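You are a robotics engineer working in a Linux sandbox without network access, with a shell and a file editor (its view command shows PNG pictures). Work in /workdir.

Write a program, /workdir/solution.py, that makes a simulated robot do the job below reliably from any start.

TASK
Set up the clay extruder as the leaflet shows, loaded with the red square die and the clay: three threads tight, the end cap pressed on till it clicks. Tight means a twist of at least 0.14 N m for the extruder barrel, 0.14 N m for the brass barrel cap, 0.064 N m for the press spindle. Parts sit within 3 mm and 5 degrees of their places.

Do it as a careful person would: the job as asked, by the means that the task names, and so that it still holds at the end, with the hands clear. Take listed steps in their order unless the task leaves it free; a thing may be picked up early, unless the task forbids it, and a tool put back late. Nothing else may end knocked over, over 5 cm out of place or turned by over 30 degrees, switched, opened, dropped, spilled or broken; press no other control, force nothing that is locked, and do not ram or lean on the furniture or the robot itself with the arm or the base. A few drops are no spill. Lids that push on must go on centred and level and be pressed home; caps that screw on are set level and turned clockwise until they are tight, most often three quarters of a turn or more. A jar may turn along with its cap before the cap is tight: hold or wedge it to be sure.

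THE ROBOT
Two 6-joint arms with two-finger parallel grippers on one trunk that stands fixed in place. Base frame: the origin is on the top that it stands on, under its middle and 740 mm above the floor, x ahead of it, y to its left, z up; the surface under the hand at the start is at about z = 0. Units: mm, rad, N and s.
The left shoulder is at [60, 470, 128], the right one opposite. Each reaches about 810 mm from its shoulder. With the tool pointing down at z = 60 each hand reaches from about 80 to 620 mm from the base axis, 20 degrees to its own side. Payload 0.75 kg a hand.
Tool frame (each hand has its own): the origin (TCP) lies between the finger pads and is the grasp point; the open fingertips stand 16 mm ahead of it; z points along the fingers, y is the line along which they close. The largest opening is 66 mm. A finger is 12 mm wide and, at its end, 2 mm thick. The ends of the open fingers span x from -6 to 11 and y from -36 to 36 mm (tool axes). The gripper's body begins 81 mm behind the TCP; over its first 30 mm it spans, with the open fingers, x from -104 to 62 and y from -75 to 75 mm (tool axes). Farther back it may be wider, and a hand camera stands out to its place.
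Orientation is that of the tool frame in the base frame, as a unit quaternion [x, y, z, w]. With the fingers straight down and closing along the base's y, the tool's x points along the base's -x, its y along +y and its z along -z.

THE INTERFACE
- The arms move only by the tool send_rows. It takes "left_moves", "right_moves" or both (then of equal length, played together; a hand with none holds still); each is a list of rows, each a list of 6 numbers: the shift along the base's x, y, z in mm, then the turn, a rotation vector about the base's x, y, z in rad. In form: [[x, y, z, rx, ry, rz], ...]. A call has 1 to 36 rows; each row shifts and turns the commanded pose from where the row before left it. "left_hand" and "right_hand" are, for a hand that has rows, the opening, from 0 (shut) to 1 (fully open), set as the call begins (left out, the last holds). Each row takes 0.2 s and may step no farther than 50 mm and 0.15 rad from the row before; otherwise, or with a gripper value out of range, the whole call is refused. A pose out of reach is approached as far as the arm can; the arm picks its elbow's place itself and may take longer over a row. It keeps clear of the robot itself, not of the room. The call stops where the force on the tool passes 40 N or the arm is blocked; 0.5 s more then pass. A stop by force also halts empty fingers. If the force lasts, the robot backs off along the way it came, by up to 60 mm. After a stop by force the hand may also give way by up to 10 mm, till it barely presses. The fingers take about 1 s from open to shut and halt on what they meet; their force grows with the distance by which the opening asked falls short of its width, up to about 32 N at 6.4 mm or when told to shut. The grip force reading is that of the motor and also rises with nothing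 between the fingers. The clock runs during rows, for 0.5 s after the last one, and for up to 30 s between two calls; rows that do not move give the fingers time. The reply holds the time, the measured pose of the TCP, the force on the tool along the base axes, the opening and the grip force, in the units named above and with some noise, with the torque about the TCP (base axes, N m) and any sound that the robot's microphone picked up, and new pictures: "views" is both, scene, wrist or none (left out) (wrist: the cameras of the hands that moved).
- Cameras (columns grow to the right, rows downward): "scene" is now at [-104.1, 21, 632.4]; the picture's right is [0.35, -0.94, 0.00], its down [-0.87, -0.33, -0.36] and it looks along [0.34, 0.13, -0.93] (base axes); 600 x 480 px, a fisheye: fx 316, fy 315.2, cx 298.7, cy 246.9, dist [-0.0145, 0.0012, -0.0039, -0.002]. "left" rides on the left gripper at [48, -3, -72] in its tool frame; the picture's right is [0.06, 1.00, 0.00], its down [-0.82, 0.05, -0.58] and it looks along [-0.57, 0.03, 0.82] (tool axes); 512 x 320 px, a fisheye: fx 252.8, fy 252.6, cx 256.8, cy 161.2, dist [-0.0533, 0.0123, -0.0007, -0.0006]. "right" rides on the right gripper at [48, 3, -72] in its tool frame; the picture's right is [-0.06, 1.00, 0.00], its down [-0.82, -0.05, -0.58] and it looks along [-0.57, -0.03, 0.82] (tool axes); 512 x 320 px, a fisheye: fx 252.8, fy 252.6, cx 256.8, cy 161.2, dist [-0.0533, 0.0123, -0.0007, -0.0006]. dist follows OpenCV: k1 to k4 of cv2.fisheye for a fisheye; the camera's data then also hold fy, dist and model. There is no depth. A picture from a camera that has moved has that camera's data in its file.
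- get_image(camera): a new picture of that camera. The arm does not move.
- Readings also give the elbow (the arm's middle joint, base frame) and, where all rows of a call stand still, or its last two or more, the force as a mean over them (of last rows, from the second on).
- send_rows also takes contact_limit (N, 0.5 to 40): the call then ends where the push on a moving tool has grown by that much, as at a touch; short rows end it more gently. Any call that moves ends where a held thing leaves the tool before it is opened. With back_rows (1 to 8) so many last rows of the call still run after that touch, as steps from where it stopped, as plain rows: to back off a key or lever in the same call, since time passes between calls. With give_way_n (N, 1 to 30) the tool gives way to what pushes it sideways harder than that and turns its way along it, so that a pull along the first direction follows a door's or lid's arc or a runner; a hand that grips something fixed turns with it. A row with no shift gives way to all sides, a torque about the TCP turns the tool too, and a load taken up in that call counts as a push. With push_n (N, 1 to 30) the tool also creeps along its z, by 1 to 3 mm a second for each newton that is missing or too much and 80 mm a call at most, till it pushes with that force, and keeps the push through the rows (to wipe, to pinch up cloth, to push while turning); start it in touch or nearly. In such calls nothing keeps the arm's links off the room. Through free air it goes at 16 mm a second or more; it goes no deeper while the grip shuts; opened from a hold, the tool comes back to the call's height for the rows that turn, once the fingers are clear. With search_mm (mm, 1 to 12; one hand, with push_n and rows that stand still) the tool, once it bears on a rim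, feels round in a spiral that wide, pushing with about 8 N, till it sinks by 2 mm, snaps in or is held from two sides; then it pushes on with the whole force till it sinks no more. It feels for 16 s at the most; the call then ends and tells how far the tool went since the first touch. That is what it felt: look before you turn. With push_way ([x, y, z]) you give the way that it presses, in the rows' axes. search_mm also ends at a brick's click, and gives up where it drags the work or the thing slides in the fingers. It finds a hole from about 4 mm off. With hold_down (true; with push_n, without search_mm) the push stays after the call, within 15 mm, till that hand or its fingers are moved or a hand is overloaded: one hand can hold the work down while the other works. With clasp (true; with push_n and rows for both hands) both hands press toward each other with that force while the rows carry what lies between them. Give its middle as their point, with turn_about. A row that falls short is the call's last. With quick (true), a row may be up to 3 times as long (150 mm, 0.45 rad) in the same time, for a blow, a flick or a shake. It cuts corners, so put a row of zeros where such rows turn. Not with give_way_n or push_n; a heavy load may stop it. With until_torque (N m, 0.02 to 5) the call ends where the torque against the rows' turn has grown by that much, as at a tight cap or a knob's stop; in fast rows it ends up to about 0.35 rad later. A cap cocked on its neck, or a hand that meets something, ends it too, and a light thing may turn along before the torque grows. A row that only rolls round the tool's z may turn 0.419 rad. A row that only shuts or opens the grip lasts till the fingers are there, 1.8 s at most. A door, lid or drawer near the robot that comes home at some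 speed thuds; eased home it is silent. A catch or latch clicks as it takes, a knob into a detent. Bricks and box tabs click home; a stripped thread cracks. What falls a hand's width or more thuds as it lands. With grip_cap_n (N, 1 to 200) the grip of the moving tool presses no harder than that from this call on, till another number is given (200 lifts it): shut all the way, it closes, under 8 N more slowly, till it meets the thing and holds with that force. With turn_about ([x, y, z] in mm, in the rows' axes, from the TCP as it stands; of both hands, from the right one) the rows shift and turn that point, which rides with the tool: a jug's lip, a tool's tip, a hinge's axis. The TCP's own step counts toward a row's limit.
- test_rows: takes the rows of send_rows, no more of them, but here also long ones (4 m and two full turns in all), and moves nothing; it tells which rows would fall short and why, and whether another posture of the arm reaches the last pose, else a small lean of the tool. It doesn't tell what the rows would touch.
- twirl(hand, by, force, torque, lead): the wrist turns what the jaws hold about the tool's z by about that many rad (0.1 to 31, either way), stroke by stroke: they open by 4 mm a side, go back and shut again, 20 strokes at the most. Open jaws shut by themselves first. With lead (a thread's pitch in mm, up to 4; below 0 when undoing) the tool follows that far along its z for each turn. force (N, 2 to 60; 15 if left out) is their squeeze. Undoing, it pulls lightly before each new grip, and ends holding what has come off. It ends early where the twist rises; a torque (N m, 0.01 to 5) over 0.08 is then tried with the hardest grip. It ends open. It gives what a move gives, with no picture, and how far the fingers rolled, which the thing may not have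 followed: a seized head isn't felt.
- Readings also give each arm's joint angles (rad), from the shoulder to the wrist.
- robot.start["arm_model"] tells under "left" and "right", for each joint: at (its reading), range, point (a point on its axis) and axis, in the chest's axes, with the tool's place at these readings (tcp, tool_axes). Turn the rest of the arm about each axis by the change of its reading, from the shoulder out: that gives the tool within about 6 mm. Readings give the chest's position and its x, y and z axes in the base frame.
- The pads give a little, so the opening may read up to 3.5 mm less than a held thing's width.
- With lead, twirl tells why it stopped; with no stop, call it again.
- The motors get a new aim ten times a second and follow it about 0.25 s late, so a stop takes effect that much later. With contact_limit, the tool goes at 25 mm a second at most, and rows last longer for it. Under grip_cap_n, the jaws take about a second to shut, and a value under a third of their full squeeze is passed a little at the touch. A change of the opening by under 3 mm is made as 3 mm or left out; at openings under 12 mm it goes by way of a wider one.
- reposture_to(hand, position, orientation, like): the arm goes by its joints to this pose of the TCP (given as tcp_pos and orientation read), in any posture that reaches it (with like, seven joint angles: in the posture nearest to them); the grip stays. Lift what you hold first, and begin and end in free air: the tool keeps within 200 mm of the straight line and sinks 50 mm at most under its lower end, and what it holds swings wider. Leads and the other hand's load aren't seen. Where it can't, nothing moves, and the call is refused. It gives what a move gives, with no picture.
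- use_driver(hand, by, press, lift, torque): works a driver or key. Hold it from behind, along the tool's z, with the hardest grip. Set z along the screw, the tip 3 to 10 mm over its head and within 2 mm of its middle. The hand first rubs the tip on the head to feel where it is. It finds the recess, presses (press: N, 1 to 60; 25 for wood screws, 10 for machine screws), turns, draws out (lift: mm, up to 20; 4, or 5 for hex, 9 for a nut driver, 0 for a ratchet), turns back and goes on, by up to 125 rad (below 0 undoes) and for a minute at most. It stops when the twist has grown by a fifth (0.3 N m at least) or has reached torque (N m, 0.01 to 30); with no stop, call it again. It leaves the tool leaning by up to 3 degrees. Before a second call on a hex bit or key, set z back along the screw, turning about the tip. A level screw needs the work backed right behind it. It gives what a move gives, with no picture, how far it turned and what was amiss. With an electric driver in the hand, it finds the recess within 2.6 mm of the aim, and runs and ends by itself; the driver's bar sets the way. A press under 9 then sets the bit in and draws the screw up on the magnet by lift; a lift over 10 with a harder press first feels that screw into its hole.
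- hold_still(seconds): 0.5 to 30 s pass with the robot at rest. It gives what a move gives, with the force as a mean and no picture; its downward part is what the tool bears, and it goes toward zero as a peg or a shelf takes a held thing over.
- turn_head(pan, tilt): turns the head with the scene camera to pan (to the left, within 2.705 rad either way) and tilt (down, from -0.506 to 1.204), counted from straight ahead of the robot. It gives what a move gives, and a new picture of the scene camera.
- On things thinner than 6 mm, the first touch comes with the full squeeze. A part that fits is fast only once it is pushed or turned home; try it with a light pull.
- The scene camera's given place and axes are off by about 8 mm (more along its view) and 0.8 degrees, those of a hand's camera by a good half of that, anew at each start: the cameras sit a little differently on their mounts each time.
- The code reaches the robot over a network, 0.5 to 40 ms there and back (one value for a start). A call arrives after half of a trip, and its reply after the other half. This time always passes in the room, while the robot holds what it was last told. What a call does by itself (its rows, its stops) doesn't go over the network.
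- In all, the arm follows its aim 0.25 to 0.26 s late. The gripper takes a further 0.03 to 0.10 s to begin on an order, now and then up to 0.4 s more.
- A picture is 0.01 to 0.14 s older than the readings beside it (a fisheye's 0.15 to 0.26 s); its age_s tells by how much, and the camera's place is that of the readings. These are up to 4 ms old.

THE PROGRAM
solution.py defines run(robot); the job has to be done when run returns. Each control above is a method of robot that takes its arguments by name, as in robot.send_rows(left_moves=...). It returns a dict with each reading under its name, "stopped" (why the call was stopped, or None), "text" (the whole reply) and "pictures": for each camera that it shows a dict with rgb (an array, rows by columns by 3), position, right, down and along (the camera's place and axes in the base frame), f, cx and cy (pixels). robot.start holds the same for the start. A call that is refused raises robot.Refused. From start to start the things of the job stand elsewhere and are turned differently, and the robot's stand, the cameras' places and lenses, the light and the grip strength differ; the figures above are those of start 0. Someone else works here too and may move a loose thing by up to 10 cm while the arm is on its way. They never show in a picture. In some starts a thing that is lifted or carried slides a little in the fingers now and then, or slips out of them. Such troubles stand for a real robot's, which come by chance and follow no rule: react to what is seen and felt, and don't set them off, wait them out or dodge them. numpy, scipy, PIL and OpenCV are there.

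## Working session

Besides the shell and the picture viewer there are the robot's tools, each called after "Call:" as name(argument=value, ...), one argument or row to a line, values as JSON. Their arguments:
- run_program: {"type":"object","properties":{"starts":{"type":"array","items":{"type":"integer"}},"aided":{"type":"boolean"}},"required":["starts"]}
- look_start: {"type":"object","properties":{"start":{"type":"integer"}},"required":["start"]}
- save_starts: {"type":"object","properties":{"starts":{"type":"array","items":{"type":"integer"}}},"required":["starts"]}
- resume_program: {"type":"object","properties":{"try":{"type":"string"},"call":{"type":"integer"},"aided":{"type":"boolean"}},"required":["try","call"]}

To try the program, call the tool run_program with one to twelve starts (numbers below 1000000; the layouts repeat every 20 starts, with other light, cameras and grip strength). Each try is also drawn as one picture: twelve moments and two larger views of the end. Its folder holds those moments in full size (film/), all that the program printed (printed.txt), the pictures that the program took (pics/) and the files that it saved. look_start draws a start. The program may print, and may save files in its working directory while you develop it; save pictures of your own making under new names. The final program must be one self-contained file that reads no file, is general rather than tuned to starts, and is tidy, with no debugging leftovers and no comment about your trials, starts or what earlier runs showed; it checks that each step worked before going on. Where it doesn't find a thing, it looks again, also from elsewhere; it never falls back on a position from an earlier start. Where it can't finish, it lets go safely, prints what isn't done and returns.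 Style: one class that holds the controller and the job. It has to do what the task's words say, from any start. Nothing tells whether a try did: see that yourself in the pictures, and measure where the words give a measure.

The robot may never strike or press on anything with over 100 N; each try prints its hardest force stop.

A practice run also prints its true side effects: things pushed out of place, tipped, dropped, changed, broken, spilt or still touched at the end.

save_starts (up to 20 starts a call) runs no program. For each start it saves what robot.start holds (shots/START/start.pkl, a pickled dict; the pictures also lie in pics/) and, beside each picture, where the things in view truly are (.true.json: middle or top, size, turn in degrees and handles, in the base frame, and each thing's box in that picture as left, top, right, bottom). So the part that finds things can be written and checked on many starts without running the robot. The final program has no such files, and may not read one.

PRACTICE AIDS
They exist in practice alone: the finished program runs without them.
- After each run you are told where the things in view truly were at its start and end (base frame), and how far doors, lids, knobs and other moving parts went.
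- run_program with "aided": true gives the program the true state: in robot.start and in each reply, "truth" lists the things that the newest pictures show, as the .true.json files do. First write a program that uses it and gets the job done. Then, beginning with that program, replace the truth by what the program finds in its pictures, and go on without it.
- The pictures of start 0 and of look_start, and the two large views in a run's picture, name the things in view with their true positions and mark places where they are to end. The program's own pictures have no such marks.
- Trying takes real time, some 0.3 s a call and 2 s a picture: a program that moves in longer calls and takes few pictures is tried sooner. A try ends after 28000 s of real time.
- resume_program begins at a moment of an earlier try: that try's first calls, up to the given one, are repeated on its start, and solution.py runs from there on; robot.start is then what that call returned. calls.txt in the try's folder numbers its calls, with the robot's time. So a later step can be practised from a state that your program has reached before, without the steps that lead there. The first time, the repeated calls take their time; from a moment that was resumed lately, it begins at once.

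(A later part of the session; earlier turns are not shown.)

```bash
cd /workdir/work && grep -vE "^\[[0-9]+\] (go|fit) " /workdir/runs/042_start224/log.txt | sed -E 's/ F\[[^]]*\] T\[[^]]*\]//; s/ +/ /g' | cut -c1-190 | head -60
```

```text
[1] go l relax 1 at [278.7 75.4 286.2] err [ 0.5 -0.8 -0.4] dq [ 0 1 -2 0 -6 2]
[3] go r relax 1 at [ 312. -163.4 238. ] err [-0.1 -0.1 -0. ] dq [ 0 0 -1 0 0 0]
[5] go l glide 14 at [300.7 399.4 239.6] err [ 0.7 -0.6 -0.4] dq [-3 -6 3 1 2 -4]
[7] go r glide 11 at [ 300.1 -399. 240. ] err [0.1 1. 0. ] dq [ 6 -4 4 -3 4 9]
[10] SURVEY missing []
[12] fit 12_1 fit_mount found 1.00 merit 0.88 moved [ 1. -1.4 -0.3] [-0.1 0.2 0.1]
[14] fit 14_1 fit_mount found 0.99 merit 0.82 moved [ 0.1 -0. -0.1] [-0. 0. -0.]
[16] fit 16_1 fit_mount found 0.99 merit 0.80 moved [ 0. 0. -0.1] [-0. -0.1 0. ]
[17] go l glide 15 at [245.1 47.8 128.8] err [-3.6 0.3 -3.7] dq [-6 -2 -9 -1 -3 -6]
[18] fit 18_1 sight_stand found 0.82 merit 0.67 moved [-0.6 4.5 -1.3] [-0.3 1.1 3.1]
[19] go l glide 15 at [358.2 10.5 129.5] err [ 1.1 0.5 -3.5] dq [ 3 -9 4 -2 3 -4]
[20] fit 20_1 sight_stand found 0.82 merit 0.63 moved [ 1.4 -0.2 -0. ] [-0.1 -0.2 -0. ]
[21] go l glide 29 at [217.4 -63.4 131.2] err [ 0.4 -0.6 -2. ] dq [ 1 -7 6 -2 1 6]
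[22] fit 22_1 sight_stand found 0.87 merit 0.65 moved [-2. -1.1 -0.9] [-0.5 0.2 0. ]
[23] go l glide 7 at [161.4 13.7 134.1] err [ 0.1 -0. -2.4] dq [ 1 -7 2 -1 3 0]
[24] fit 24_1 sight_stand found 0.77 merit 0.61 moved [-0.4 0.4 -1. ] [ 0.2 0.1 -0.1]
[26] fit 26_1 fit_mount found 0.96 merit 0.82 moved [ 1.9 -4.4 -4.2] [ 0.5 -0.3 -0.1]
[28] fit 28_1 fit_mount found 1.00 merit 0.82 moved [-0. 0. 0.] [ 0.1 -0. 0.1]
[30] fit 30_1 fit_mount found 0.93 merit 0.75 moved [ 0. 0. -0.1] [-0. -0.1 -0. ]
[31] go l glide 20 at [301.9 400. 240.8] err [ 1.9 -0. 0.8] dq [ 2 -6 7 0 1 -3]
[32] go r glide 14 at [263.1 -68.5 152.7] err [-1.7 0.3 -0.5] dq [ 4 1 -4 -1 -2 1]
[33] fit 33_1 sight_stand found 0.78 merit 0.62 moved [-8.1 -6.9 -1.1] [-0.1 3.5 -3.9]
[34] go r glide 15 at [215. 18.1 135.8] err [ 0.4 -0.9 -2.1] dq [-2 0 -7 2 -4 -3]
[35] fit 35_1 sight_stand found 0.87 merit 0.63 moved [-1.2 1.4 -1.2] [ 0.5 0. -0.3]
[36] go r glide 29 at [359.3 -49.4 134.9] err [ 0.5 -0.3 -2.4] dq [-3 -4 -1 5 -1 2]
[37] fit 37_1 sight_stand found 0.82 merit 0.56 moved [1.1 0.8 0.2] [ 0.1 0. -0.1]
[38] go r glide 23 at [ 184.4 -101.8 140.8] err [-0.3 0.7 -1.4] dq [ 1 -8 5 1 6 4]
[39] fit 39_1 sight_stand found 0.78 merit 0.61 moved [ 0.1 -0.1 -1.4] [-0. 0.1 -0.1]
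[39] CHECKPOINT 39
[39] ADVANCE tray t 90.6
[40] go r glide 15 at [ 300.6 -400.4 238.7] err [ 0.6 -0.4 -1.3] dq [ 0 -4 -1 -2 -1 2]
[43] go l glide 21 at [131.7 -69.4 116.1] err [-1.3 0.8 -2.3] dq [ -3 1 -10 2 -5 0]
[44] fit 44_1 sight_stand found 0.82 merit 0.67 moved [1.2 1.5 0.5] [ 0.2 -0.2 0.1]
[44] fit 44_2 measure found 0.80 merit 0.60 moved [0.5 0.5 0.1] [-0. -0. 0.]
[47] go l glide 2 at [135.3 -69. 63.4] err [ 1.8 0.6 -0. ] dq [3 0 0 0 1 3]
[48] fit 48_1 sight_stand found 0.74 merit 0.61 moved [0.3 0.7 0.2] [ 0.1 -0. 0.1]
[48] fit 48_2 measure found 0.78 merit 0.60 moved [-0.3 -0.1 0.5] [-0. 0.1 -0. ]
[51] go l glide 3 at [133.2 -67.4 56.8] err [-0.2 2.4 -5.2] dq [ 0 -8 -3 1 5 1]
[52] go l glide 1 at [132.1 -71.4 63.7] err [-1.3 -1.8 0.3] dq [ -3 3 -5 0 -13 -3]
[53] go l glide 3 at [133.2 -71.2 67.3] err [-0.1 -1.4 3.6] dq [ 1 1 11 -4 7 0]
[54] go l glide 1 at [131.1 -69.1 63.3] err [-1.2 0.9 -0.1] dq [-3 5 -9 3 -5 0]
[55] go l glide 3 at [133.4 -69.2 62. ] err [ 0.2 0.6 -1.4] dq [ 0 -4 3 2 5 1]
[56] go l glide 5 at [134.5 -70.9 39.4] err [ 1.1 -1. 1.5] dq [ 2 -1 7 -1 3 0]
[57] go l glide 1 at [134.2 -69.8 35.5] err [-0. -0.1 -1.1] dq [ 0 1 -5 0 -7 -1]
[58] TOOK cap left aside at [133.8 -67.3 -0. ] tilt 0.00 open 31.4 grip 31.9 ([134.0, -64.0, 18.0], 89.0, 0, [0.0, 36.0])
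[59] go l glide 5 at [133.1 -66.1 53.7] err [-0.7 2.7 -4.2] dq [ 0 0 -14 -3 -4 -6]
[60] go l glide 12 at [119.4 240.2 72.2] err [-1. 1.6 -0.7] dq [-5 0 -2 3 5 -6]
[61] fit 61_1 guess found 0.85 merit 0.67 moved [0. 0.6 0.2] [-0.1 -0. 0. ]
[61] fit 61_2 guess found 0.85 merit 0.67 moved [0.1 0.5 0.2] [-0.1 -0.1 0. ]
[61] GRIP cap est-true [ 0.4 -2.9 0.3] lean 0.6 true 0 at [-181. 265.4 39.3]
[61] fit 61_3 sight_stand found 0.65 merit 0.43 moved [-0.1 -0.6 1.7] [-0.2 -0.1 -0. ]
[62] go l glide 5 at [121.4 236.6 45.1] err [ 1. -1.7 0.4] dq [ 3 -3 5 -1 -1 0]
[63] fit 63_1 guess found 0.87 merit 0.72 moved [-0. 0.3 0.5] [-0. -0. 0.]
[63] fit 63_2 guess found 0.87 merit 0.72 moved [0. 0.3 0.5] [-0.1 -0.1 0. ]
[63] GRIP cap est-true [-0.1 -2.5 -0.2] lean 0.2 true 0 at [-179.4 260.6 11.8]
[63] fit 63_3 sight_stand found 0.54 merit 0.45 moved [ 0.1 -0.6 1.3] [-0.1 -0.1 -0. ]
[64] fit 64_1 guess found 0.86 merit 0.71 moved [0. 0.3 0.6] [-0. -0. 0.]
[64] fit 64_2 guess found 0.86 merit 0.71 moved [0. 0.3 0.6] [-0.1 -0.1 0. ]
[64] GRIP cap est-true [-0.3 -1.8 -0.8] lean 0.0 true 0 at [-179.7 261.4 11.2]
[64] fit 64_3 sight_stand found 0.51 merit 0.45 moved [-0. -0.1 -0.3] [0. 0. 0.]
```

```bash
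cd /workdir/work && cat src/50_motion.py
```

```text
# ---------------------------------------------------------------- the controller and the job

class ExtruderJob:
    """Controller and job. A step that goes wrong raises RuntimeError and is tried afresh."""

    def __init__(self, robot):
        self.robot = robot
        self.reply = robot.start
        self.setbacks = (RuntimeError, ValueError, LookupError, robot.Refused)
        self.arms = [self.new_arm('left', 1), self.new_arm('right', -1)]
        self.head = Record(state=np.zeros(6), cov=np.diag([5, 5, 9, 0.01, 0.01, 0.01]) ** 2)
        self.stand = None
        self.leaflet = None
        self.places = {}
        self.first_places = {}
        self.overviews = []
        self.fitted = {}
        self.wound = {}
        self.fastened = set()
        self.moved = set()
        self.upset = set()
        self.refuted = []
        self.spindle_in_block = True
        self.dropped = False
        self.informed = False

    def new_arm(self, name, side):
        """An arm's state holds its joints' offsets, its shoulder's shift and a small local error of the tool."""
        shoulder = np.add(self.reply['chest position'], self.reply['arm_model'][name]['point'][1])
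        doubt = np.r_[0.025, 0.02, 0.02, 0.05, 0.05, 0.05, 12, 12, 1, LOCAL_ERROR]
        arm = Record(name=name, side=side, shoulder=shoulder, mount=nominal_mount(side), calibrated=False,
                     state=np.zeros(15), cov=np.diag(doubt ** 2), way=np.zeros(6), bias=np.zeros(6),
                     home=pose((300, 400 * side, 240), pointing(-0.3 * side, 0)),
                     anchored=False, held=None, grip=None, width=None, lean=None, shunned=[])
        arm.seen_from = self.posture(arm)
        arm.command = self.aim(arm, arm.seen_from)
        return arm

    # -------- where the arm is

    def other(self, arm):
        return self.arms[arm is self.arms[0]]

    def posture(self, arm):
        turn = Rotation.from_quat(self.reply[arm.name + '_orientation']).as_matrix()
        return inverse(arm.shoulder, pose(self.reply[arm.name + '_tcp_pos'], turn))

    def opening(self, arm):
        return self.reply[arm.name + '_opening']

    def tool(self, arm, joints=None, state=None):
        """The tool's true pose for postures as they are read."""
        joints = self.posture(arm) if joints is None else joints
        state = arm.state if state is None else state
        return forward(arm.shoulder + state[6:9], joints + state[:6])[0] @ twist(state[9:])

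    def postures(self, arm, tools):
        """The postures, as they are read, for true poses of the tool."""
        return inverse(arm.shoulder + arm.state[6:9], tools @ inv(twist(arm.state[9:]))) - arm.state[:6]

    def balls(self, arm, joints, opening, load=None, girth=38):
        """Middles (postures by balls by 3) and radii of balls that fill the arm and the balls of its load."""
        joints = np.atleast_2d(joints)
        tools, elbows = forward(arm.shoulder + arm.state[6:9], joints + arm.state[:6])
        hand = np.vstack([both_fingers(FINGER_BALLS, opening), HAND_BALLS] + ([] if load is None else [load]))
        wrists = tools[:, :3, 3] - HAND * tools[:, :3, 2]
        links = np.hstack([np.linspace(arm.shoulder, elbows, 8, axis=1)[:, 2:], np.linspace(elbows, wrists, 8, axis=1)])
        middles = hand[:, :3] @ tools[:, :3, :3].swapaxes(1, 2) + tools[:, None, :3, 3]
        return np.hstack([middles, links]), np.r_[hand[:, 3], np.full(links.shape[1], girth)]

    # -------- what is in the way

    def stack(self):
        """The solids of the stand and of the parts on its axis."""
        return STAND + [solid for name, seat in self.fitted.items() if name != 'tray'
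                        for solid in lifted(KINDS[name].solids, seat[2, 3], yaw_of(seat))]

    def mounted(self, name):
        """Tells whether a part that is not yet fitted already sits on the extruder."""
        if name not in self.places or name not in ORDER or not upright(self.places[name]):
            return False
        x, y, z = (inv(self.stand) @ self.places[name])[:3, 3]
        return entering(name)[0, 3] - 12 < x < 12 and abs(y) < 12 and z > STEPS[name].seat - 4

    def things(self, skip=()):
        """Solids and pose of the extruder and of all that stands on the table."""
        found = [(KINDS[name].solids, where) for name, where in self.places.items() if name not in skip]
        if 'tray' in self.fitted:
            found.append((TRAY, self.stand @ self.fitted['tray']))
        if self.stand is not None and 'stand' not in skip:
            found.append((self.stack(), self.stand))
        return found

    def body(self):
        """The arms' feet and the head's post."""
        feet = [([tube(104, 0, 66)], standing(*arm.shoulder[:2])) for arm in self.arms]
        return feet + [([tube(40, 0, 88)], pose()), ([tube(20, 0, 560)], pose((6, 0, 90), about(1, -0.36)))]

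    def obstacles(self, arm, skip=()):
        """The things, the robot's body, the other arm as it is parked, the leaflet and the walls."""
        other = self.other(arm)
        found = self.things(skip) + self.body() + [
            (ROUND_HAND, pose(other.home[:3, 3])), ([tube(100, 0, 120)], standing(*other.shoulder[:2]))]
        if self.stand is not None:
            found += [([LEAFLET_SHEET], self.leaflet @ LEAFLET_FACE), ([box(0, 96, -210, 210, 0, 150)], self.leaflet),
                      (BEYOND_WORK_AREA, self.stand)]
        return found

    def clearance(self, arm, joints, opening, obstacles, load=None, girth=38):
        """For each posture the least gap between the arm and the obstacles or the table.

        The fingertips may come much closer to the table than the rest.
        """
        middles, radii = self.balls(arm, joints, opening, load, girth)
        heights = (middles[..., 2] - radii) * np.where(radii > 9, 1, 4)
        return np.minimum(room(obstacles, middles) - radii, heights).min(1)

    def load(self, arm):
        """Balls in tool axes that outline the held part."""
        if arm.held is None:
            return None
        points = outline(KINDS[arm.held].solids, UP, 16)[0]
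        return np.c_[apply(arm.grip, points), np.zeros(len(points))]

    # -------- moving

    @staticmethod
    def aim(arm, joints, extra=0.0):
        """The command at which the arm comes to rest in a posture."""
        return forward(arm.shoulder, joints + lead(joints, arm.way) + arm.bias + extra)[0]

    def send(self, arm, rows, **options):
        """Sends rows and keeps track of the commanded pose. Gives the reason of a stop."""
        rows = [[float(value) for value in row] for row in rows]
        self.reply = self.robot.send_rows(**{arm.name + '_moves': rows}, **options)
        if arm.held == 'end cap' and any(sound in str(self.reply.get('heard')) for sound in ('snap', 'click')):
            self.fastened.add(arm.held)
        for step in map(twist, rows):
            arm.command = pose(step[:3, 3] + arm.command[:3, 3], step[:3, :3] @ arm.command[:3, :3])
        stopped = self.reply['stopped'] or next((key for key in self.reply if 'out of reach' in key), None)
        if stopped:
            arm.way, arm.bias, arm.anchored = np.zeros(6), np.zeros(6), False
            arm.command = self.aim(arm, self.posture(arm))
        return stopped

    def follow(self, arm, path, ease=1, push=0.0, **options):
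        """Moves through the postures. The command leads each joint by its sag and its friction.

        With push the soft joints are wound up on the way, till the tool presses down with that force.
        """
        last, before, rows = self.posture(arm), arm.command, []
        rates = self.tool(arm)[:3, :3] @ slopes(lambda some: self.tool(arm, some), last)[:3]
        wound = -push * rates[2] / 1000 / STIFFNESS
        for joints in path:
            moving = abs(joints - last) > 0.0007
            arm.way, last = np.where(moving, np.sign(joints - last), arm.way), np.where(moving, joints, last)
            after = self.aim(arm, last, wound)
            step = row_between(before, after)
            count = ease + int(max(norm(step[:3]) / 48, norm(step[3:]) / 0.145))
            rows += [step / count] * count
            before = after
        rows.append(STILL)
        for first in range(0, len(rows), 36):
            stopped = self.send(arm, rows[first:first + 36], **options)
            if stopped:
                return stopped
        return None

    def falls_short(self, arm, path):
        """Asks the robot whether its own body or its reach would keep the arm off a path."""
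        commands = [arm.command] + [self.aim(arm, joints) for joints in path]
        rows = [row_between(before, after).tolist() for before, after in zip(commands, commands[1:])]
        return any('fall short' in key for key in self.robot.test_rows(**{arm.name + '_moves': rows}))

    def lag(self, arm):
        """How far each joint trails its command beyond what sag and friction explain."""
        joints = self.posture(arm)
        return inverse(arm.shoulder, arm.command) - joints - lead(joints, arm.way) - arm.bias

    def glide(self, arm, path, ease=1):
        """Follows a path that is meant to be free, and learns what is left of the joints' lag."""
        stopped = self.follow(arm, path, ease)
        if stopped:
            raise RuntimeError(f'the {arm.name} arm was stopped: {stopped}')
        if arm.anchored:
            arm.bias = arm.bias + self.lag(arm)
            arm.bias /= max(1, abs(arm.bias).max() / 0.06)
        else:
            arm.command = self.aim(arm, self.posture(arm))

    def relax(self, arm):
        """Takes the push off the hand where it is."""
        arm.way = np.zeros(6)
        self.follow(arm, [self.posture(arm)], ease=2)

    def line(self, arm, goal, pace):
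        """The postures of a straight way to the goal in steps of so many mm."""
        start = self.tool(arm)
        way = untwist(inv(start) @ goal)
        count = 1 + int(max(norm(way[:3]) / pace, norm(way[3:]) / 0.1))
        path = self.postures(arm, np.array([start @ twist(way * (i + 1) / count) for i in range(count)]))
        if not within_range(path, -0.1).all():
            raise RuntimeError(f'the {arm.name} arm cannot reach along its way')
        return path

    def rise(self, arm, height, pace=8):
        """Lifts the hand straight up, as far of the height as it reaches."""
        tools = pose(np.outer(np.linspace(0, height, 1 + int(np.ceil(height / pace)))[1:], UP)) @ self.tool(arm)
        path = self.postures(arm, tools)
        self.glide(arm, path[np.cumprod(within_range(path, -0.03)) > 0])

    def settle(self, arm, goal, point=PINCH, tolerance=0.8):
        """Brings a point of the tool over its place at the goal.

        The last millimetres are left to the wrist, which hops there, since its joints stick at small steps.
        """
        for _ in range(7):
            joints = self.posture(arm)
            now = self.tool(arm, joints) @ pose(point)
            miss, lean = apply(goal, point) - now[:3, 3], untwist(goal @ inv(now))[3:]
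            if norm(miss[:2]) > 3 or abs(miss[2]) > 2.5 or norm(lean) > 0.025:
                step = self.postures(arm, goal) - joints
                self.glide(arm, [joints + step * (abs(step) > 0.002)], ease=3)
            elif norm(miss[:2]) > tolerance:
                rates = now[:2, :3] @ slopes(lambda some: self.tool(arm, some) @ pose(point), joints)[:3, 3:5]
                trimmed = joints + np.r_[0, 0, 0, np.linalg.solve(rates, miss[:2]), 0]
                self.glide(arm, [trimmed + WRIST_HOP, trimmed + WRIST_HOP, trimmed])
            else:
                break

    def leg(self, arm, start, end, pace):
        """Postures from start to end, by the joints, about so many mm apart."""
        rough = self.tool(arm, np.linspace(start, end, 6))
        length = norm(np.diff(rough[:, :3, 3], axis=0), axis=1).sum()
        turn = abs(end - start)[[0, 3, 5]].sum()
        return np.linspace(start, end, 2 + int(max(length, 200 * turn) / pace))[1:]

    def travel(self, arm, goal):
        """Goes to a posture by the shortest way that keeps the hand well clear of everything, and the links clear."""
        start, load, opening = self.posture(arm), self.load(arm), self.opening(arm)
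        obstacles = self.obstacles(arm) + [(TABLE, pose()), (ROUND_HAND, pose(self.tool(self.other(arm))[:3, 3]))]
        ends = self.tool(arm, np.array([start, goal]))
        end_gaps = self.clearance(arm, [start, goal], opening, obstacles, load, 22)

        def shortfall(first, last):
            path = self.leg(arm, first, last, 20)
            apart = norm(self.tool(arm, path)[:, None, :3, 3] - ends[:, :3, 3], axis=2)
            wanted = np.minimum(30, (end_gaps - 3 + 0.25 * apart).min(1))
            return max(0, (wanted - self.clearance(arm, path, opening, obstacles, load, 22)).max())

        def detours(joints, tool):
            inward = np.r_[arm.shoulder[:2] - tool[:2, 3], 0]
            moves = lattice((0, 35, 80, 130, 190, 250), (0, 70, 140, 220, -90))[1:] @ [UP, inward / norm(inward)]
            vias = self.postures(arm, pose(moves) @ tool)
            return [(joints, 0)] + [(via, shortfall(joints, via)) for via in vias[within_range(vias)]]

        def length(way):
            return norm(np.diff(self.tool(arm, np.array(way))[:, :3, 3], axis=0), axis=1).sum()

        best, least = [start, goal], shortfall(start, goal)
        if least > 0:
            outward, homeward = detours(start, ends[0]), detours(goal, ends[1])
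            options = [([start, first, last, goal], max(a, b)) for first, a in outward for last, b in homeward]
            for way, short in sorted(options, key=lambda option: length(option[0])):
                if short < least:
                    short = max(short, shortfall(way[1], way[2]))
                    if short < least:
                        best, least = way, short
        if least > 15:
            raise RuntimeError(f'the {arm.name} arm has no free way')
        arm.bias = np.zeros(6)
        self.glide(arm, np.vstack([self.leg(arm, a, b, 28) for a, b in zip(best, best[1:])]))

    def park(self, arm):
        goal = self.postures(arm, arm.home)
        if abs(goal - self.posture(arm)).max() > 0.15:
            self.travel(arm, goal)
        if not arm.anchored:
            arm.command, arm.anchored = forward(arm.shoulder, goal)[0], True
            self.reply = self.robot.reposture_to(
                hand=arm.name, position=arm.command[:3, 3].tolist(), like=list(self.reply[arm.name + '_joint angles']),
                orientation=Rotation.from_matrix(arm.command[:3, :3]).as_quat().tolist())

    def set_fingers(self, arm, opening, **options):
        options[arm.name + '_hand'] = float(np.clip(opening / FULL_OPENING, 0, 1))
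        self.send(arm, [STILL], **options)
```

```bash
cd /workdir/work && awk -F'[][]' '$2>=135 && $2<=192' /workdir/runs/042_start224/log.txt | grep -vE "^\[[0-9]+\] go " | sed -E 's/ F\[[^]]*\] T\[[^]]*\]//; s/ +/ /g' | cut -c1-170 | grep -v "guess found" | head -70; sed -n '1,/class Drop/p' dev.py
```

```text
[137] go l glide 2 at [379.6 193. 46.5] err [1.2 1.2 0.1] dq [3 0 1 2 1 8]
[138] fit 138_1 sight_stand found 1.00 merit 0.83 moved [-0. 0. 0.2] [-0. 0. -0.]
[138] fit 138_2 measure found 0.79 merit 0.67 moved [-0.4 -0. -0.3] [-0.1 0. -0.2]
[138] fit 138_3 measure found 0.79 merit 0.67 moved [-0.1 -0.1 -0.2] [-0.1 0. -0.1]
[141] go l glide 3 at [377.5 192.9 44.9] err [-0.7 1.3 -1.5] dq [ 1 -2 -3 1 1 -6]
[142] go l glide 3 at [377.4 191.7 45. ] err [-0.8 0. -0.1] dq [-1 -1 2 -1 6 -5]
[143] go l glide 1 at [378.9 190.8 45.5] err [ 0.5 -0.6 -1.3] dq [ 0 -2 -2 0 -8 10]
[144] go l glide 3 at [379.9 190.2 32.5] err [ 1.7 -1.4 3.5] dq [ 0 3 9 1 7 -9]
[145] go l glide 1 at [377.6 192.2 25.9] err [-0.6 0.6 -1.6] dq [ 0 -1 -5 2 -6 0]
[146] TOOK die left fit at [377.3 192.4 0. ] tilt 0.13 open 33.8 grip 31.5 ([377.0, 194.0, 9.0], -54.0, 0, [0.0, 18.0])
[147] go l glide 5 at [376.6 192.6 48.3] err [-1.1 0.6 -2.5] dq [ 1 -3 -4 -5 -3 11]
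[148] GRIP die est-true [ 0.4 -1.1 -0. ] lean 0.1 true 0 at [ 76. 215.1 23. ]
[149] go l glide 12 at [299.3 -22.6 125.8] err [-1.1 -0. -3.8] dq [-1 -3 -6 -2 -4 -4]
[150] GRIP die est-true [-0. -1.2 0.3] lean 0.6 true 1 at [ -1.5 0. 100.3]
[150] fit 150_3 sight_stand found 0.81 merit 0.61 moved [ 0.2 1.2 -0.4] [ 0.2 -0.1 0.1]
[151] go l glide 5 at [301.2 -23.7 105. ] err [ 0.7 -1.1 3.8] dq [ 0 -3 18 0 14 5]
[152] GRIP die est-true [ 0.2 -2. 1. ] lean 0.3 true 0 at [ 0.8 -0.8 79. ]
[152] fit 152_3 sight_stand found 0.79 merit 0.61 moved [-0. 0.1 -0.3] [ 0.1 -0.1 0. ]
[153] go l glide 1 at [301.2 -21.2 98.1] err [ 0.4 1.2 -1.6] dq [ 1 5 -15 2 -13 -2]
[154] go l glide 3 at [299.9 -20.7 98.4] err [-0.5 1.6 0.1] dq [ 0 0 1 2 9 -1]
[155] go l glide 3 at [300.5 -22.8 99.2] err [ 0.1 -0.4 0.6] dq [ 0 1 -1 1 -3 0]
[156] GRIP die est-true [ 0.5 -1.4 0.7] lean 0.4 true 1 at [ 0.1 -0.4 73.7]
[156] fit 156_3 sight_stand found 0.79 merit 0.62 moved [0.2 0.1 0.1] [ 0. -0.1 0. ]
[157] go l glide 2 at [301. -23.8 96.9] err [ 0.6 -1.2 0.7] dq [ 1 1 -1 -2 -8 2]
[158] go l glide 3 at [299.7 -22.3 94.8] err [-0.7 0.2 -1.9] dq [ 1 -4 1 -5 4 3]
[159] go l glide 3 at [300.9 -21.7 94.2] err [ 0.4 0.9 -0.6] dq [-1 -2 3 7 6 -4]
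[160] go l glide 3 at [301.5 -23.5 94.4] err [ 1. -0.8 0.1] dq [ 1 0 0 -1 -6 4]
[161] go l glide 3 at [299.5 -23.3 94. ] err [-1. -0.7 -0.3] dq [-1 -1 1 -3 0 -1]
[162] go l glide 3 at [300.9 -22.8 93.5] err [ 0.4 -0.1 -0.4] dq [ 0 0 -1 2 -3 -1]
[163] go l glide 1 at [299.9 -21.7 97.4] err [-0.7 0.5 1.2] dq [ 0 4 -3 -3 1 1]
[164] go l glide 3 at [299.8 -21.4 98. ] err [-0.6 1.1 0.5] dq [ 0 2 -1 0 5 -3]
[165] go l descend 7 at [301.6 -23.2 92.2] err [ 1.2 -0.7 2.5] dq [ 0 -1 10 4 6 4]
[166] go l descend 18 at [300.9 -23.1 88.3] err [ 0.5 -0.6 -1.4] dq [ -1 0 -6 3 -11 -1]
[167] go l descend 6 at [300.7 -23. 86.9] err [ 0.3 -0.5 4.2] dq [ 1 4 7 -3 8 7]
[168] GRIP die est-true [ 1. -1.7 1.5] lean 1.6 true 0 at [ 0.8 -0.7 61.5]
[168] LOWER die True 12 [ 0.8 -0.7 61.5] lean 2 open 33.8 grip 31.6 ([300.0, -21.0, 69.0], -90.0, 0, [60.0, 78.0])
[169] go l relax 1 at [300.8 -23. 87. ] err [-0. -0. 0.2] dq [ 0 2 -2 1 -3 1]
[171] go l glide 5 at [302.2 -22.3 119.2] err [ 0.1 0.1 -1.9] dq [-1 -1 -4 2 -5 0]
[172] go l glide 3 at [275.2 24.6 142.6] err [ 0.6 -0.2 -0.8] dq [ 2 -3 1 -2 0 0]
[174] fit 174_1 sight_stand found 0.82 merit 0.64 moved [-0.5 0. -0.1] [-0. 0.1 -0. ]
[174] fit 174_2 measure found 0.57 merit 0.46 moved [-0.1 0.3 3.2] [-0.8 -0.4 0.3]
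[174] fit 174_3 measure found 0.56 merit 0.47 moved [-0.1 0.2 0.3] [-0.3 -0.1 0.3]
[174] INSPECT die [-0.1 0.3 3.4] [-1. -0.5 0.2] truth ([301.0, -21.0, 69.0], -91.0, 0, [60.0, 78.0]) stand [300.4 -22.2]
[174] CHECKPOINT 174
[174] ADVANCE die t 287.5
[175] go l glide 15 at [301.9 402.2 241.1] err [1.9 2.2 1.1] dq [ 9 -4 7 2 3 6]
[178] go r glide 16 at [298.4 -18.5 161.5] err [-1.8 0.1 -2.2] dq [ 3 -2 -5 1 0 3]
[179] fit 179_1 sight_stand found 0.84 merit 0.70 moved [-0.9 -0.9 0.1] [-0.1 0.2 -0.1]
[179] fit 179_2 measure found 0.31 merit 0.20 moved [ 0. -0.6 0.6] [0.4 0. 0.8]
[179] SETBACK the die is not where it was < advance advance take take examine
[180] go l relax 1 at [300.6 402.4 240.6] err [-0.2 0.1 -0. ] dq [ 0 1 -1 0 0 0]
[182] go r relax 1 at [299.3 -17.4 161.8] err [-0.2 -0.4 0.6] dq [ 0 2 -2 0 0 2]
[184] go r glide 16 at [ 301.1 -401.9 240.3] err [ 1.1 -1.9 0.3] dq [ -9 -4 4 1 3 -13]
[186] SURVEY missing []
[186] UPSET die (array([349.7, -24.2, 9. ]), 0, 0) truth ([301.0, -21.0, 69.0], -91.0, 0, [60.0, 78.0])
[186] CHECKPOINT 186
[186] ADVANCE die t 307.0
[187] go r glide 17 at [389.3 -47.5 75.6] err [-3.4 -1.1 -3.6] dq [ 2 1 -15 5 -2 1]
[188] fit 188_1 sight_stand found 0.64 merit 0.46 moved [0. 0.2 0.3] [-0. 0.1 -0. ]
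[188] fit 188_7 recognise found 0.53 merit 0.36 moved [ 0.7 -0.2 0.9] [-0.2 -0.1 -0.6]
[188] fit 188_8 recognise found 0.51 merit 0.36 moved [ 0.2 -0.1 0.2] [ 0.1 -0.2 -0.5]
[188] fit 188_10 recognise found 0.63 merit 0.44 moved [-0. 16.7 11.9] [-3.8 -0. 0. ]
[188] fit 188_12 recognise found 0.54 merit 0.35 moved [-0.1 14.1 16.8] [ 1.6 -0. 0. ]
[188] fit 188_13 recognise found 0.52 merit 0.33 moved [ -0.1 -5. -17.8] [-3.3 0. 0. ]
[188] fit 188_14 recognise found 0.52 merit 0.39 moved [-0. 3.4 18.4] [-5.9 -0. 0. ]
[188] fit 188_16 recognise found 0.53 merit 0.35 moved [-0. -2.5 18.7] [-14.2 0. 0. ]
[188] fit 188_18 recognise found 0.61 merit 0.44 moved [-0.1 -7. 17.2] [-0.6 0.1 -0. ]
[188] fit 188_20 recognise found 0.55 merit 0.35 moved [-0.1 5.3 17.9] [ 8. -0.1 -0. ]
[188] fit 188_24 recognise found 0.55 merit 0.36 moved [-0. -5.5 30.4] [ 3.4 0. -0. ]
[188] fit 188_25 recognise found 0.56 merit 0.31 moved [ 0. 18.7 8.5] [-13.9 0. 0. ]
import sys,os,pickle,time,traceback,json
sys.path.insert(0,'/workdir/work')
import numpy as np, cv2
import job
from job import *
np.set_printoptions(precision=1,suppress=True,linewidth=220)
TN={'tray':'catch tray','block':'spindle block','cap':'brass barrel cap','wheel':'hand wheel','barrel':'extruder barrel','clay':'terracotta clay roll','die':'square die','spindle':'press spindle'}
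LOG=open('log.txt','a')
def log(*a):
    print(f'[{P.n}]',*a,file=LOG,flush=True)
class P:
    n=0
class Proxy:
    def __init__(s,r): s.r=r; s.start=r.start; s.Refused=r.Refused; s.truth={}; s.when={}; s.pic=None
    def __getattr__(s,k):
        f=getattr(s.r,k)
        def g(**kw):
            rep=f(**kw); P.n+=1
            for t in rep.get('truth') or []: s.truth[t['name']]=t; s.when[t['name']]=P.n
            for c in (rep.get('pictures') or {}).values(): s.pic=c
            if rep.get('stopped'): log('STOP',k,rep['stopped'])
            for line in rep['text'].split('\n'):
                if 'sound' in line.lower() or 'hear' in line.lower(): log('SOUND',line,rep.get('heard'))
            return rep
        return g
def overlay(view,items,name,scale=2):
    im=cv2.resize((255*(view.rgb[:,:,::-1]/255.)**.75).astype(np.uint8),None,fx=scale,fy=scale,interpolation=cv2.INTER_CUBIC)
    for frame,solids in items:
        try: px=edges_of(view,frame,solids,1.2)[1]
        except Exception: continue
        for u,v in (px+.5)*scale:
            if 0<=u<im.shape[1] and 0<=v<im.shape[0]: im[int(v),int(u)]=(255,0,255)
    cv2.imwrite(name,im,[cv2.IMWRITE_JPEG_QUALITY,92,cv2.IMWRITE_JPEG_SAMPLING_FACTOR,cv2.IMWRITE_JPEG_SAMPLING_FACTOR_444])
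_mv=job.make_view
def mv(p):
    v=_mv(p); v.rgb=p['rgb']; v.n=P.n; v.k=0; return v
job.make_view=mv
_fit=job.fit
SAVE=[True]; DUMP=[True]
def fit2(view,solids,place,mean,cov,reaches,blockers=()):
    r=_fit(view,solids,place,mean,cov,reaches,blockers)
    if view.rgb.shape[1]==512:
        view.k+=1; who=sys._getframe(1).f_code.co_name
        if who=='register': who=sys._getframe(2).f_code.co_name
        if who=='recognise' and r.found<.5: return r
        d=untwist(inv(place(mean))@place(r.state))
        log(f' fit {view.n}_{view.k} {who} found {r.found:.2f} merit {r.merit:.2f} moved',d[:3],np.degrees(d[3:]))
        if DUMP[0]:
            nm=[k for k,t in KINDS.items() if t.solids is solids]; nm=nm[0] if nm else who
            cam=view.camera(view.eye.state) if hasattr(view,'eye') else None
            pickle.dump(dict(name=nm,who=who,rgb=view.rgb,mask=np.packbits(view.mask),focal=view.focal,middle=view.middle,bend=view.bend,frame=place(r.state),prior=place(mean),found=r.found,cam=cam,blockers=blockers,solids=solids),open(f'f{view.n:04d}_{view.k}.pkl','wb'))
        if SAVE[0]: overlay(view,[(place(r.state),solids)],f'o{view.n:04d}_{view.k}.jpg')
    return r
job.fit=fit2
class Dev(ExtruderJob):
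    def tr(s,name):
        t=s.robot.truth.get(TN.get(name,name)); return t and (t['centre'],t['yaw'],t['tilt'],t['foot_top_z'])
    def ft(s,arm):
        r=s.reply; n=arm.name
        return f"F{np.array(r.get(n+'_mean force',r[n+'_ft_force']))} T{np.round(r[n+'_wrist_torque'],2).tolist()} open {r[n+'_opening']} grip {r[n+'_finger_force']}"
    def follow(s,arm,path,*a,**k):
        q0=s.posture(arm); out=super().follow(arm,path,*a,**k)
        if len(path):
            q=s.posture(arm); e=s.tool(arm)[:3,3]-s.tool(arm,path[-1])[:3,3]
            f=sys._getframe(1); f=f.f_back if f.f_code.co_name=='glide' else f
            log('  go',arm.name[0],f.f_code.co_name,len(path),'at',s.tool(arm)[:3,3],'err',e,'dq',(1000*(q-path[-1])).round().astype(int))
        return out
    def mark(s,label):
        d={k:v for k,v in s.__dict__.items() if k not in('robot','reply','overviews','setbacks')}
        pickle.dump((P.n,d),open(f'ck_{label}.pkl','wb')); log('CHECKPOINT',label)
    def restore(s,folder,label):
        P.n,d=pickle.load(open(f'/workdir/runs/{folder}/ck_{label}.pkl','rb')); s.__dict__.update(d)
    def foot(s,arm): return s.held_at(arm)[:3,3]
    def trace(s,arm,name,turned,felt,excess):
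        log('  tw',name,round(turned/TURN,3),felt[-1],round(excess[-1],2),s.foot(arm),s.opening(arm))
    def trace2(s,arm,name,off):
        log('INSPECT',name,off[:3],np.degrees(off[3:]),'truth',s.tr(name),'stand',s.stand[:2,3])
        if name in ('wheel','end cap') and s.tr('wheel') and s.tr('spindle'): log('HEX',name,(s.tr('wheel')[1]-s.tr('spindle')[1]+30)%60-30,s.tr('wheel')[1],s.tr('spindle')[1],'believed',[round(np.degrees(yaw_of(s.stand@s.fitted[n]))) for n in ('wheel','spindle') if n in s.fitted])
    def setback(s,e):
        log('SETBACK',type(e).__name__ if type(e) is not RuntimeError else '',e,'<',' '.join(f.name for f in traceback.extract_tb(e.__traceback__)[1:]))
    def advance(s,name):
        s.mark(f'{P.n}'); log('ADVANCE',name,'t',s.reply['t']); super().advance(name)
    def take(s,name,to_fit):
        arm=super().take(name,to_fit); T=s.tool(arm)
        log('TOOK',name,arm.name,'fit' if to_fit else 'aside','at',(T@arm.grip)[:3,3],'tilt %.2f'%np.arccos(-T[2,2]),s.ft(arm),s.tr(name)); return arm
    def check_grip(s,arm):
        g=arm.grip; v=super().check_grip(arm); d=untwist(inv(g)@arm.grip)
        if norm(d[:3])>1.5 or norm(d[3:])>.04: log('SLID',arm.held,d[:3],np.degrees(d[3:]),s.tr(arm.held))
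        t=s.tr(arm.held); W=s.tool(arm)@arm.grip
        if t: log(' GRIP',arm.held,'est-true',apply(W,(0,0,KINDS[arm.held].height/2))-t[0],'lean %.1f true %s'%(np.degrees(np.arccos(W[2,2])),t[2]),'at',s.foot(arm))
        return v
    def lower(s,arm,goal,rims):
        n=P.n; ok=super().lower(arm,goal,rims); at=s.held_at(arm)
        log('LOWER',arm.held,ok,P.n-n,s.foot(arm),'lean %.0f'%np.degrees(np.arccos(at[2,2])),s.ft(arm),s.tr(arm.held)); return ok
    def screw(s,arm,yaw):
        super().screw(arm,yaw); log('TIGHT',arm.held,s.ft(arm))
    def survey(s):
        super().survey(); log('SURVEY missing',s.missing())
        for n in s.upset:
            w=s.places.get(n); log('UPSET',n,None if w is None else (apply(w,KINDS[n].height/2*UP),round(np.degrees(tip_of(w))),round(np.degrees(yaw_of(w)))),'truth',s.tr(n))
    def identify(s,name):
        super().identify(name)
        if name in s.upset:
            w=s.places[name]; log('EXAM',name,apply(w,KINDS[name].height/2*UP),round(np.degrees(tip_of(w))),round(np.degrees(yaw_of(w))),'truth',s.tr(name))
    def run(s):
        super().run(); log('FINAL',*[f"{n} {s.tr(n)[0][2]:.0f} yaw {s.tr(n)[1]:.0f} tilt {s.tr(n)[2]}" for n in ('die',) if s.tr(n)],'age',s.robot.when.get('square die'))
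    def txt(s): return ' | '.join(l for l in s.reply['text'].split('\n') if not any(l.startswith(k) for k in ('left_','right_','t:','chest','head','truth')))[:500]
def guard(f):
    try: f()
    except Exception:
        log(traceback.format_exc()); print('EXC',traceback.format_exc()[-400:])
class Drop(Dev):
```

```bash
cd /workdir/work && cat src/30_vision.py && cat off.py && cat m4.py
```

```text
# ---------------------------------------------------------------- pictures

def make_view(picture):
    """A picture as brightness, red and blue in logarithms, with its lens and a mask of what is of no use."""
    logs = np.log(cv2.GaussianBlur(picture['rgb'].astype(np.float32), (0, 0), 0.7) + 20)
    height, width = logs.shape[:2]
    rows, columns = np.mgrid[:height, :width]
    mask = np.hypot(columns - width / 2, rows - height / 2) > picture['f']
    mask[:3] = mask[-3:] = mask[:, :3] = mask[:, -3:] = True
    left, _, right = np.linalg.svd(np.c_[picture['right'], picture['down'], picture['along']])
    return Record(tones=np.dstack([logs.mean(2), logs[..., 0] - logs[..., 1], logs[..., 2] - logs[..., 1]]),
                  focal=np.array([picture['f'], picture['fy']]), middle=np.array([picture['cx'], picture['cy']]),
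                  bend=picture['dist'], mask=mask.astype(np.uint8), given=pose(picture['position'], left @ right),
                  flows={}, table=None)


def project(view, points):
    """Pixels of points that are given in the fisheye's own axes."""
    radius = np.hypot(points[..., 0], points[..., 1]) + 1e-9
    angle = np.minimum(np.arctan2(radius, points[..., 2]), 1.5)
    scale = angle * np.polyval(np.r_[view.bend[::-1], 1], angle ** 2) / radius
    return view.middle + view.focal * points[..., :2] * scale[..., None]


def read_at(image, pixels, outside=0):
    """The image's values at a table (rows by columns by 2) of pixels."""
    return cv2.remap(image, pixels.astype(np.float32), None, cv2.INTER_LINEAR, borderValue=outside)


def silhouette(view, frame, solids):
    """The pixels that the solids cover; frame is their pose in the camera's axes."""
    image = np.zeros_like(view.mask)
    for solid in solids:
        points = apply(frame, outline([solid], inv(frame)[:3, 3], 4)[0])
        if (points[:, 2] > 0).sum() > 2:
            pixels = project(view, points[points[:, 2] > 0])
            cv2.fillConvexPoly(image, cv2.convexHull(pixels.round().astype(np.int32)), 1)
    return image


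def grown(image, pixels):
    return cv2.dilate(image, cv2.getStructuringElement(cv2.MORPH_ELLIPSE, (2 * pixels + 1,) * 2))


def changed(before, after):
    """The pixels near which a picture shows something that an earlier one from about the same place did not."""
    near = np.ones((5, 5), np.uint8)
    beyond = after - np.clip(after, cv2.erode(before, near), cv2.dilate(before, near))
    return grown((cv2.GaussianBlur(norm(beyond, axis=2), (0, 0), 1.5) > 0.03).astype(np.uint8), 4)


def table_tones(view):
    """What the bare table would look like at each pixel, with its light and shade."""
    if view.table is None:
        pixels = project(view, apply(inv(view.camera(view.eye.state)), TABLE_POINTS))[None]
        usual = np.median(read_at(view.tones, pixels)[read_at(view.mask, pixels, 1) == 0], 0)
        apart = view.tones - usual
        bare = ((norm(apart[..., 1:], axis=2) < 0.05) & (view.mask == 0)).astype(np.float32)
        shade, weight = (cv2.GaussianBlur(image, (0, 0), 25) for image in (bare * apart[..., 0], bare))
        view.table = usual + (shade / (weight + 0.02))[..., None] * (1, 0, 0)
    return view.table


def likeness(view, thing):
    """How well each pixel has the thing's colour, from 0 to 1."""
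    apart = (((view.tones - table_tones(view) - thing.colour) / thing.spread) ** 2).sum(2)
    return ((view.mask == 0) / (1 + (apart / 4.5) ** 3)).astype(np.float32)


def colour_score(view, frame, thing):
    """The share of the thing's colour inside its patch, less that around the thing."""
    like, free = likeness(view, thing), view.mask == 0
    patch = silhouette(view, frame, thing.patch) > 0
    whole = silhouette(view, frame, thing.solids)
    around = (grown(whole, 5) > grown(whole, 1)) & free
    if (patch & free).sum() < max(10, 0.3 * patch.sum()) or not around.any():
        return 0.0
    return like[patch & free].mean() - like[around].mean()


def edges_of(view, frame, solids, step, blockers=()):
    """The visible edge points of solids: their places, pixels, normals in the picture and weights.

    Solids that are given as a pair of arrays are ready points and directions.
    Blockers are pairs of solids and their pose in the camera's axes.
    """
    if isinstance(solids, tuple):
        points, ways = solids
        keep = np.ones(len(points), bool)
    else:
        points, ways = outline(solids, inv(frame)[:3, 3], step)
        keep = ~hidden(solids, points, inv(frame)[:3, 3])
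    for others, where in blockers:
        keep &= ~hidden(others, apply(inv(where) @ frame, points), inv(where)[:3, 3])
    pixels = project(view, apply(frame, points))
    along = (project(view, apply(frame, points + 0.1 * ways)) - pixels) * 10 * step
    length = norm(along, axis=1) + 1e-9
    keep &= read_at(view.mask, pixels[None], 1)[0] == 0
    normals = np.c_[-along[:, 1], along[:, 0]] / length[:, None]
    return points[keep], pixels[keep], normals[keep], np.minimum(length[keep] / 4, 1)


def flow(view, blur):
    """The blurred field of edge directions, as doubled angles."""
    if blur not in view.flows:
        dx, dy = (cv2.Sobel(view.tones, cv2.CV_32F, *order) / 8 for order in ((1, 0), (0, 1)))
        xx, xy, yy = (dx * dx).sum(2), (dx * dy).sum(2), (dy * dy).sum(2)
        strength = np.sqrt(xx + yy) + 1e-6
        gain = (view.mask == 0) / strength / (strength + 0.04)
        view.flows[blur] = cv2.GaussianBlur(np.dstack([(xx - yy) * gain, 2 * xy * gain]), (0, 0), blur)
    return view.flows[blur]


def shift_scores(view, frame, solids, shifts, blur, blockers=()):
    """How well the solids' edges lie on the picture's, for each shift along their own axes."""
    points, _, normals, weights = edges_of(view, frame, solids, 4, blockers)
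    if len(points) < 5:
        return np.zeros(len(shifts))
    doubled = np.c_[normals[:, 0] ** 2 - normals[:, 1] ** 2, 2 * normals.prod(1)] * weights[:, None] / weights.sum()
    return np.concatenate([
        np.einsum('spk,pk->s', read_at(flow(view, blur), project(view, apply(frame, points + some[:, None]))), doubled)
        for some in np.array_split(shifts, 1 + len(shifts) // 500)])


def best_shift(view, solids, place, mean, cov, blur, blockers):
    """Shifts the solids, as far as the covariance allows, onto the picture's edges. Gives the score and the state."""
    frame, moves = place(mean), slopes(place, mean)[:3]
    eye, spread = inv(frame)[:3, 3], moves @ cov @ moves.T
    step = 1.2 * blur * max(norm(eye), 60) / view.focal[0]
    axes = np.linalg.svd(eye[None])[2]
    reaches = 3 * np.sqrt(np.diag(axes @ spread @ axes.T))
    shifts = lattice(span(reaches[0], 2.5 * step), span(reaches[1], step), span(reaches[2], step)) @ axes
    unlikely = np.einsum('si,ij,sj->s', shifts, np.linalg.inv(spread + step ** 2 / 4 * np.eye(3)), shifts)
    shifts, unlikely = shifts[unlikely < 10], unlikely[unlikely < 10]
    scores = shift_scores(view, frame, solids, shifts, blur, blockers) * (1 - 0.015 * unlikely)
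    shift = np.linalg.solve(spread + step ** 2 / 12 * np.eye(3), shifts[scores.argmax()])
    return scores.max(), mean + cov @ moves.T @ shift


def nearest_edges(view, pixels, normals, reach):
    """For each pixel the offset along its normal to the likeliest edge, and that edge's strength."""
    offsets = np.arange(-reach - 1.5, reach + 1.6, 0.5)
    line = pixels[:, None] + offsets[:, None] * normals[:, None]
    aside = 1.5 * np.c_[normals[:, 1], -normals[:, 0]][:, None]
    profile = sum(cv2.remap(view.tones, (line + side * aside).astype(np.float32), None, cv2.INTER_CUBIC,
                            borderMode=cv2.BORDER_REPLICATE) for side in (-1, 0, 1)) / 3
    slope = norm(profile[:, 4:] - profile[:, :-4], axis=2) / 2
    before, here, after, offsets = slope[:, :-2], slope[:, 1:-1], slope[:, 2:], offsets[3:-3]
    merit = ((here >= before) & (here > after) & (read_at(view.mask, line[:, 3:-3], 1) == 0)) * np.minimum(here, 0.08)
    merit = merit * np.exp(-0.5 * (offsets / (0.6 * reach)) ** 2)
    best = np.arange(len(pixels)), merit.argmax(1)
    fraction = 0.25 * (before - after)[best] / np.minimum((before - 2 * here + after)[best], -1e-9)
    found = merit[best] > 0
    return np.where(found, offsets[best[1]] + fraction, 0), np.where(found, here[best], 0)


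def slopes(place, state):
    """The twist of the pose place(state) per unit of each number of the state."""
    back = inv(place(state))
    steps = np.array([back @ place(state + step) - np.eye(4) for step in 1e-5 * np.eye(len(state))]) / 1e-5
    return np.vstack([steps[:, :3, 3].T, steps[:, 2, 1], steps[:, 0, 2], steps[:, 1, 0]])


def refine(view, solids, place, mean, cov, state, reaches, blockers):
    """Draws the solids' edges to the nearest of the picture's, which are sought within each reach (pixels) in turn."""
    prior = np.linalg.inv(cov)
    for reach in reaches:
        frame = place(state)
        points, pixels, normals, weights = edges_of(view, frame, solids, 2, blockers)
        if weights.sum() < 4:
            return Record(state=mean, cov=cov, found=0.0, merit=0.0)
        offsets, strength = nearest_edges(view, pixels, normals, reach)
        rates = np.stack([((project(view, apply(frame @ twist(step), points)) - pixels) * normals).sum(1) / 1e-5
                          for step in 1e-5 * np.eye(6)], 1) @ slopes(place, state)
        trust = weights * np.clip((strength - 0.012) / 0.04, 0, 1) * min(2, 120 / weights.sum())
        step = np.zeros(len(state))
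        for _ in range(4):
            pull = rates.T * trust / (1 + ((rates @ step - offsets) / (0.25 * reach)) ** 2) ** 1.5
            step = np.linalg.solve(pull @ rates + prior, pull @ offsets - prior @ (state - mean))
        state = state + step
    miss = rates @ step - offsets
    match = np.minimum(strength / 0.05, 1) * np.exp(-2 * miss ** 2)
    telling = weights * np.sqrt((rates @ np.linalg.inv(rates.T * weights @ rates + prior) * rates).sum(1))
    return Record(state=state, cov=np.linalg.inv(pull @ rates + prior),
                  found=np.average((abs(miss) < 1) & (strength > 0.02), weights=weights),
                  merit=np.average(match, weights=telling) - 0.002 * (state - mean) @ prior @ (state - mean))


def fit(view, solids, place, mean, cov, reaches, blockers=()):
    """Fits the solids' edges to the picture. place(state) is their pose in the camera's axes.

    The state has a Gaussian prior. A coarse search, over shifts and the most doubtful turn, gives the starts.
    The result holds the new state, its covariance, the share of edges found and a merit to compare fits by.
    """
    turns = slopes(place, mean)[3:]
    sizes, axes = np.linalg.eigh(turns @ cov @ turns.T)
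    lever = cov @ turns.T @ axes[:, -1] / sizes[-1]
    angles = span(1.6 * np.sqrt(sizes[-1]), 0.045)
    rest = cov - np.outer(lever, lever) * max(sizes[-1] - 0.025 ** 2, 0)
    starts = sorted((best_shift(view, solids, place, mean + angle * lever, rest, reaches[0] / 3, blockers)
                     for angle in angles), key=lambda start: -start[0])
    results = [refine(view, solids, place, mean, cov, state, reaches, blockers) for _, state in starts[:3]]
    return max(results, key=lambda result: result.merit)


def colour_peaks(view, thing, possible, count):
    """Poses on the table where the thing's footprint best covers its colour; possible tells where it may be."""
    cell = 2.5
    xs, ys = np.arange(-40, 620, cell), np.arange(-580, 580, cell)
    ground = np.dstack([*np.meshgrid(xs, ys), np.full((len(ys), len(xs)), thing.level)])
    chart = read_at(likeness(view, thing), project(view, apply(inv(view.camera(view.eye.state)), ground)))
    size = norm(apply(thing.rest, outline(thing.patch, UP, 4)[0])[:, :2], axis=1).max()
    cells = np.dstack(np.meshgrid(span(size + 12, cell), span(size + 12, cell), [thing.level]))
    scores = []
    for yaw in thing.yaws:
        gap = distance(thing.patch, apply(inv(standing(yaw=yaw) @ thing.rest), cells))
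        inside, around = gap < 0.01, (gap > 4) & (gap < 11)
        scores.append(cv2.filter2D(chart, -1, inside / inside.sum() - 0.8 * around / around.sum()))
    best, which = np.max(scores, 0) * possible(thing, ground), np.argmax(scores, 0)
    peaks = []
    while len(peaks) < count and best.max() > 0.12:
        row, column = np.unravel_index(best.argmax(), best.shape)
        peaks += [standing(xs[column], ys[row], 0, thing.yaws[which[row, column]] + flip) @ thing.rest
                  for flip in thing.flips]
        cv2.circle(best, (int(column), int(row)), int(max(size, 20) / cell), 0, -1)
    return peaks


import sys,pickle,json,time
from job import *
np.set_printoptions(precision=1,suppress=True,linewidth=220)
TN={'tray':'catch tray','block':'spindle block','cap':'brass barrel cap','wheel':'hand wheel','barrel':'extruder barrel','clay':'terracotta clay roll','die':'square die','spindle':'press spindle'}
TR=json.load(open('/workdir/work/truth.json'))
def make(s):
    st=pickle.load(open(f'/workdir/shots/{s}/start.pkl','rb'))
    j=ExtruderJob(Record(start=st,Refused=KeyError)); T=TR[str(s)]
    c=T['round die']['centre']; j.stand=standing(c[0]+100,c[1]-200)
    for n in KINDS:
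        t=T.get(TN.get(n,n))
        if t: j.places[n]=standing(t['centre'][0],t['centre'][1],6*(n=='spindle'),np.radians(t['yaw']+90*(n=='tray')))
    t=T.get('leaflet')
    if t: j.leaflet=standing(t['centre'][0],t['centre'][1],0,np.radians(t['yaw']+90))
    for a in j.arms:
        j.reply=dict(j.reply); P=pose((300,400*a.side,240),pointing(-.3*a.side,0))
        j.reply[a.name+'_tcp_pos']=P[:3,3]; j.reply[a.name+'_orientation']=Rotation.from_matrix(P[:3,:3]).as_quat()
    return j
def at(folder,label):
    j=make(int(folder.split('start')[1])%20); j.__dict__.update(pickle.load(open(f'/workdir/runs/{folder}/ck_{label}.pkl','rb'))[1]); return j
import sys,cv2,numpy as np
# m4.py cols x0,y0,x1,y1 path...
cols=int(sys.argv[1]); x0,y0,x1,y1=map(int,sys.argv[2].split(','))
import glob
ims=[]
for p in sys.argv[3:]:
    f=glob.glob('/workdir/runs/'+p.replace('/','*/o',1)+'.jpg') if not p.startswith('/') else [p]
    im=cv2.imread(f[0])[y0:y1,x0:x1].copy(); cv2.putText(im,p[-22:],(4,14),0,.45,(0,255,255),1); ims.append(im)
while len(ims)%cols: ims.append(0*ims[0])
cv2.imwrite('a.png',np.vstack([np.hstack(ims[i:i+cols]) for i in range(0,len(ims),cols)]))
```

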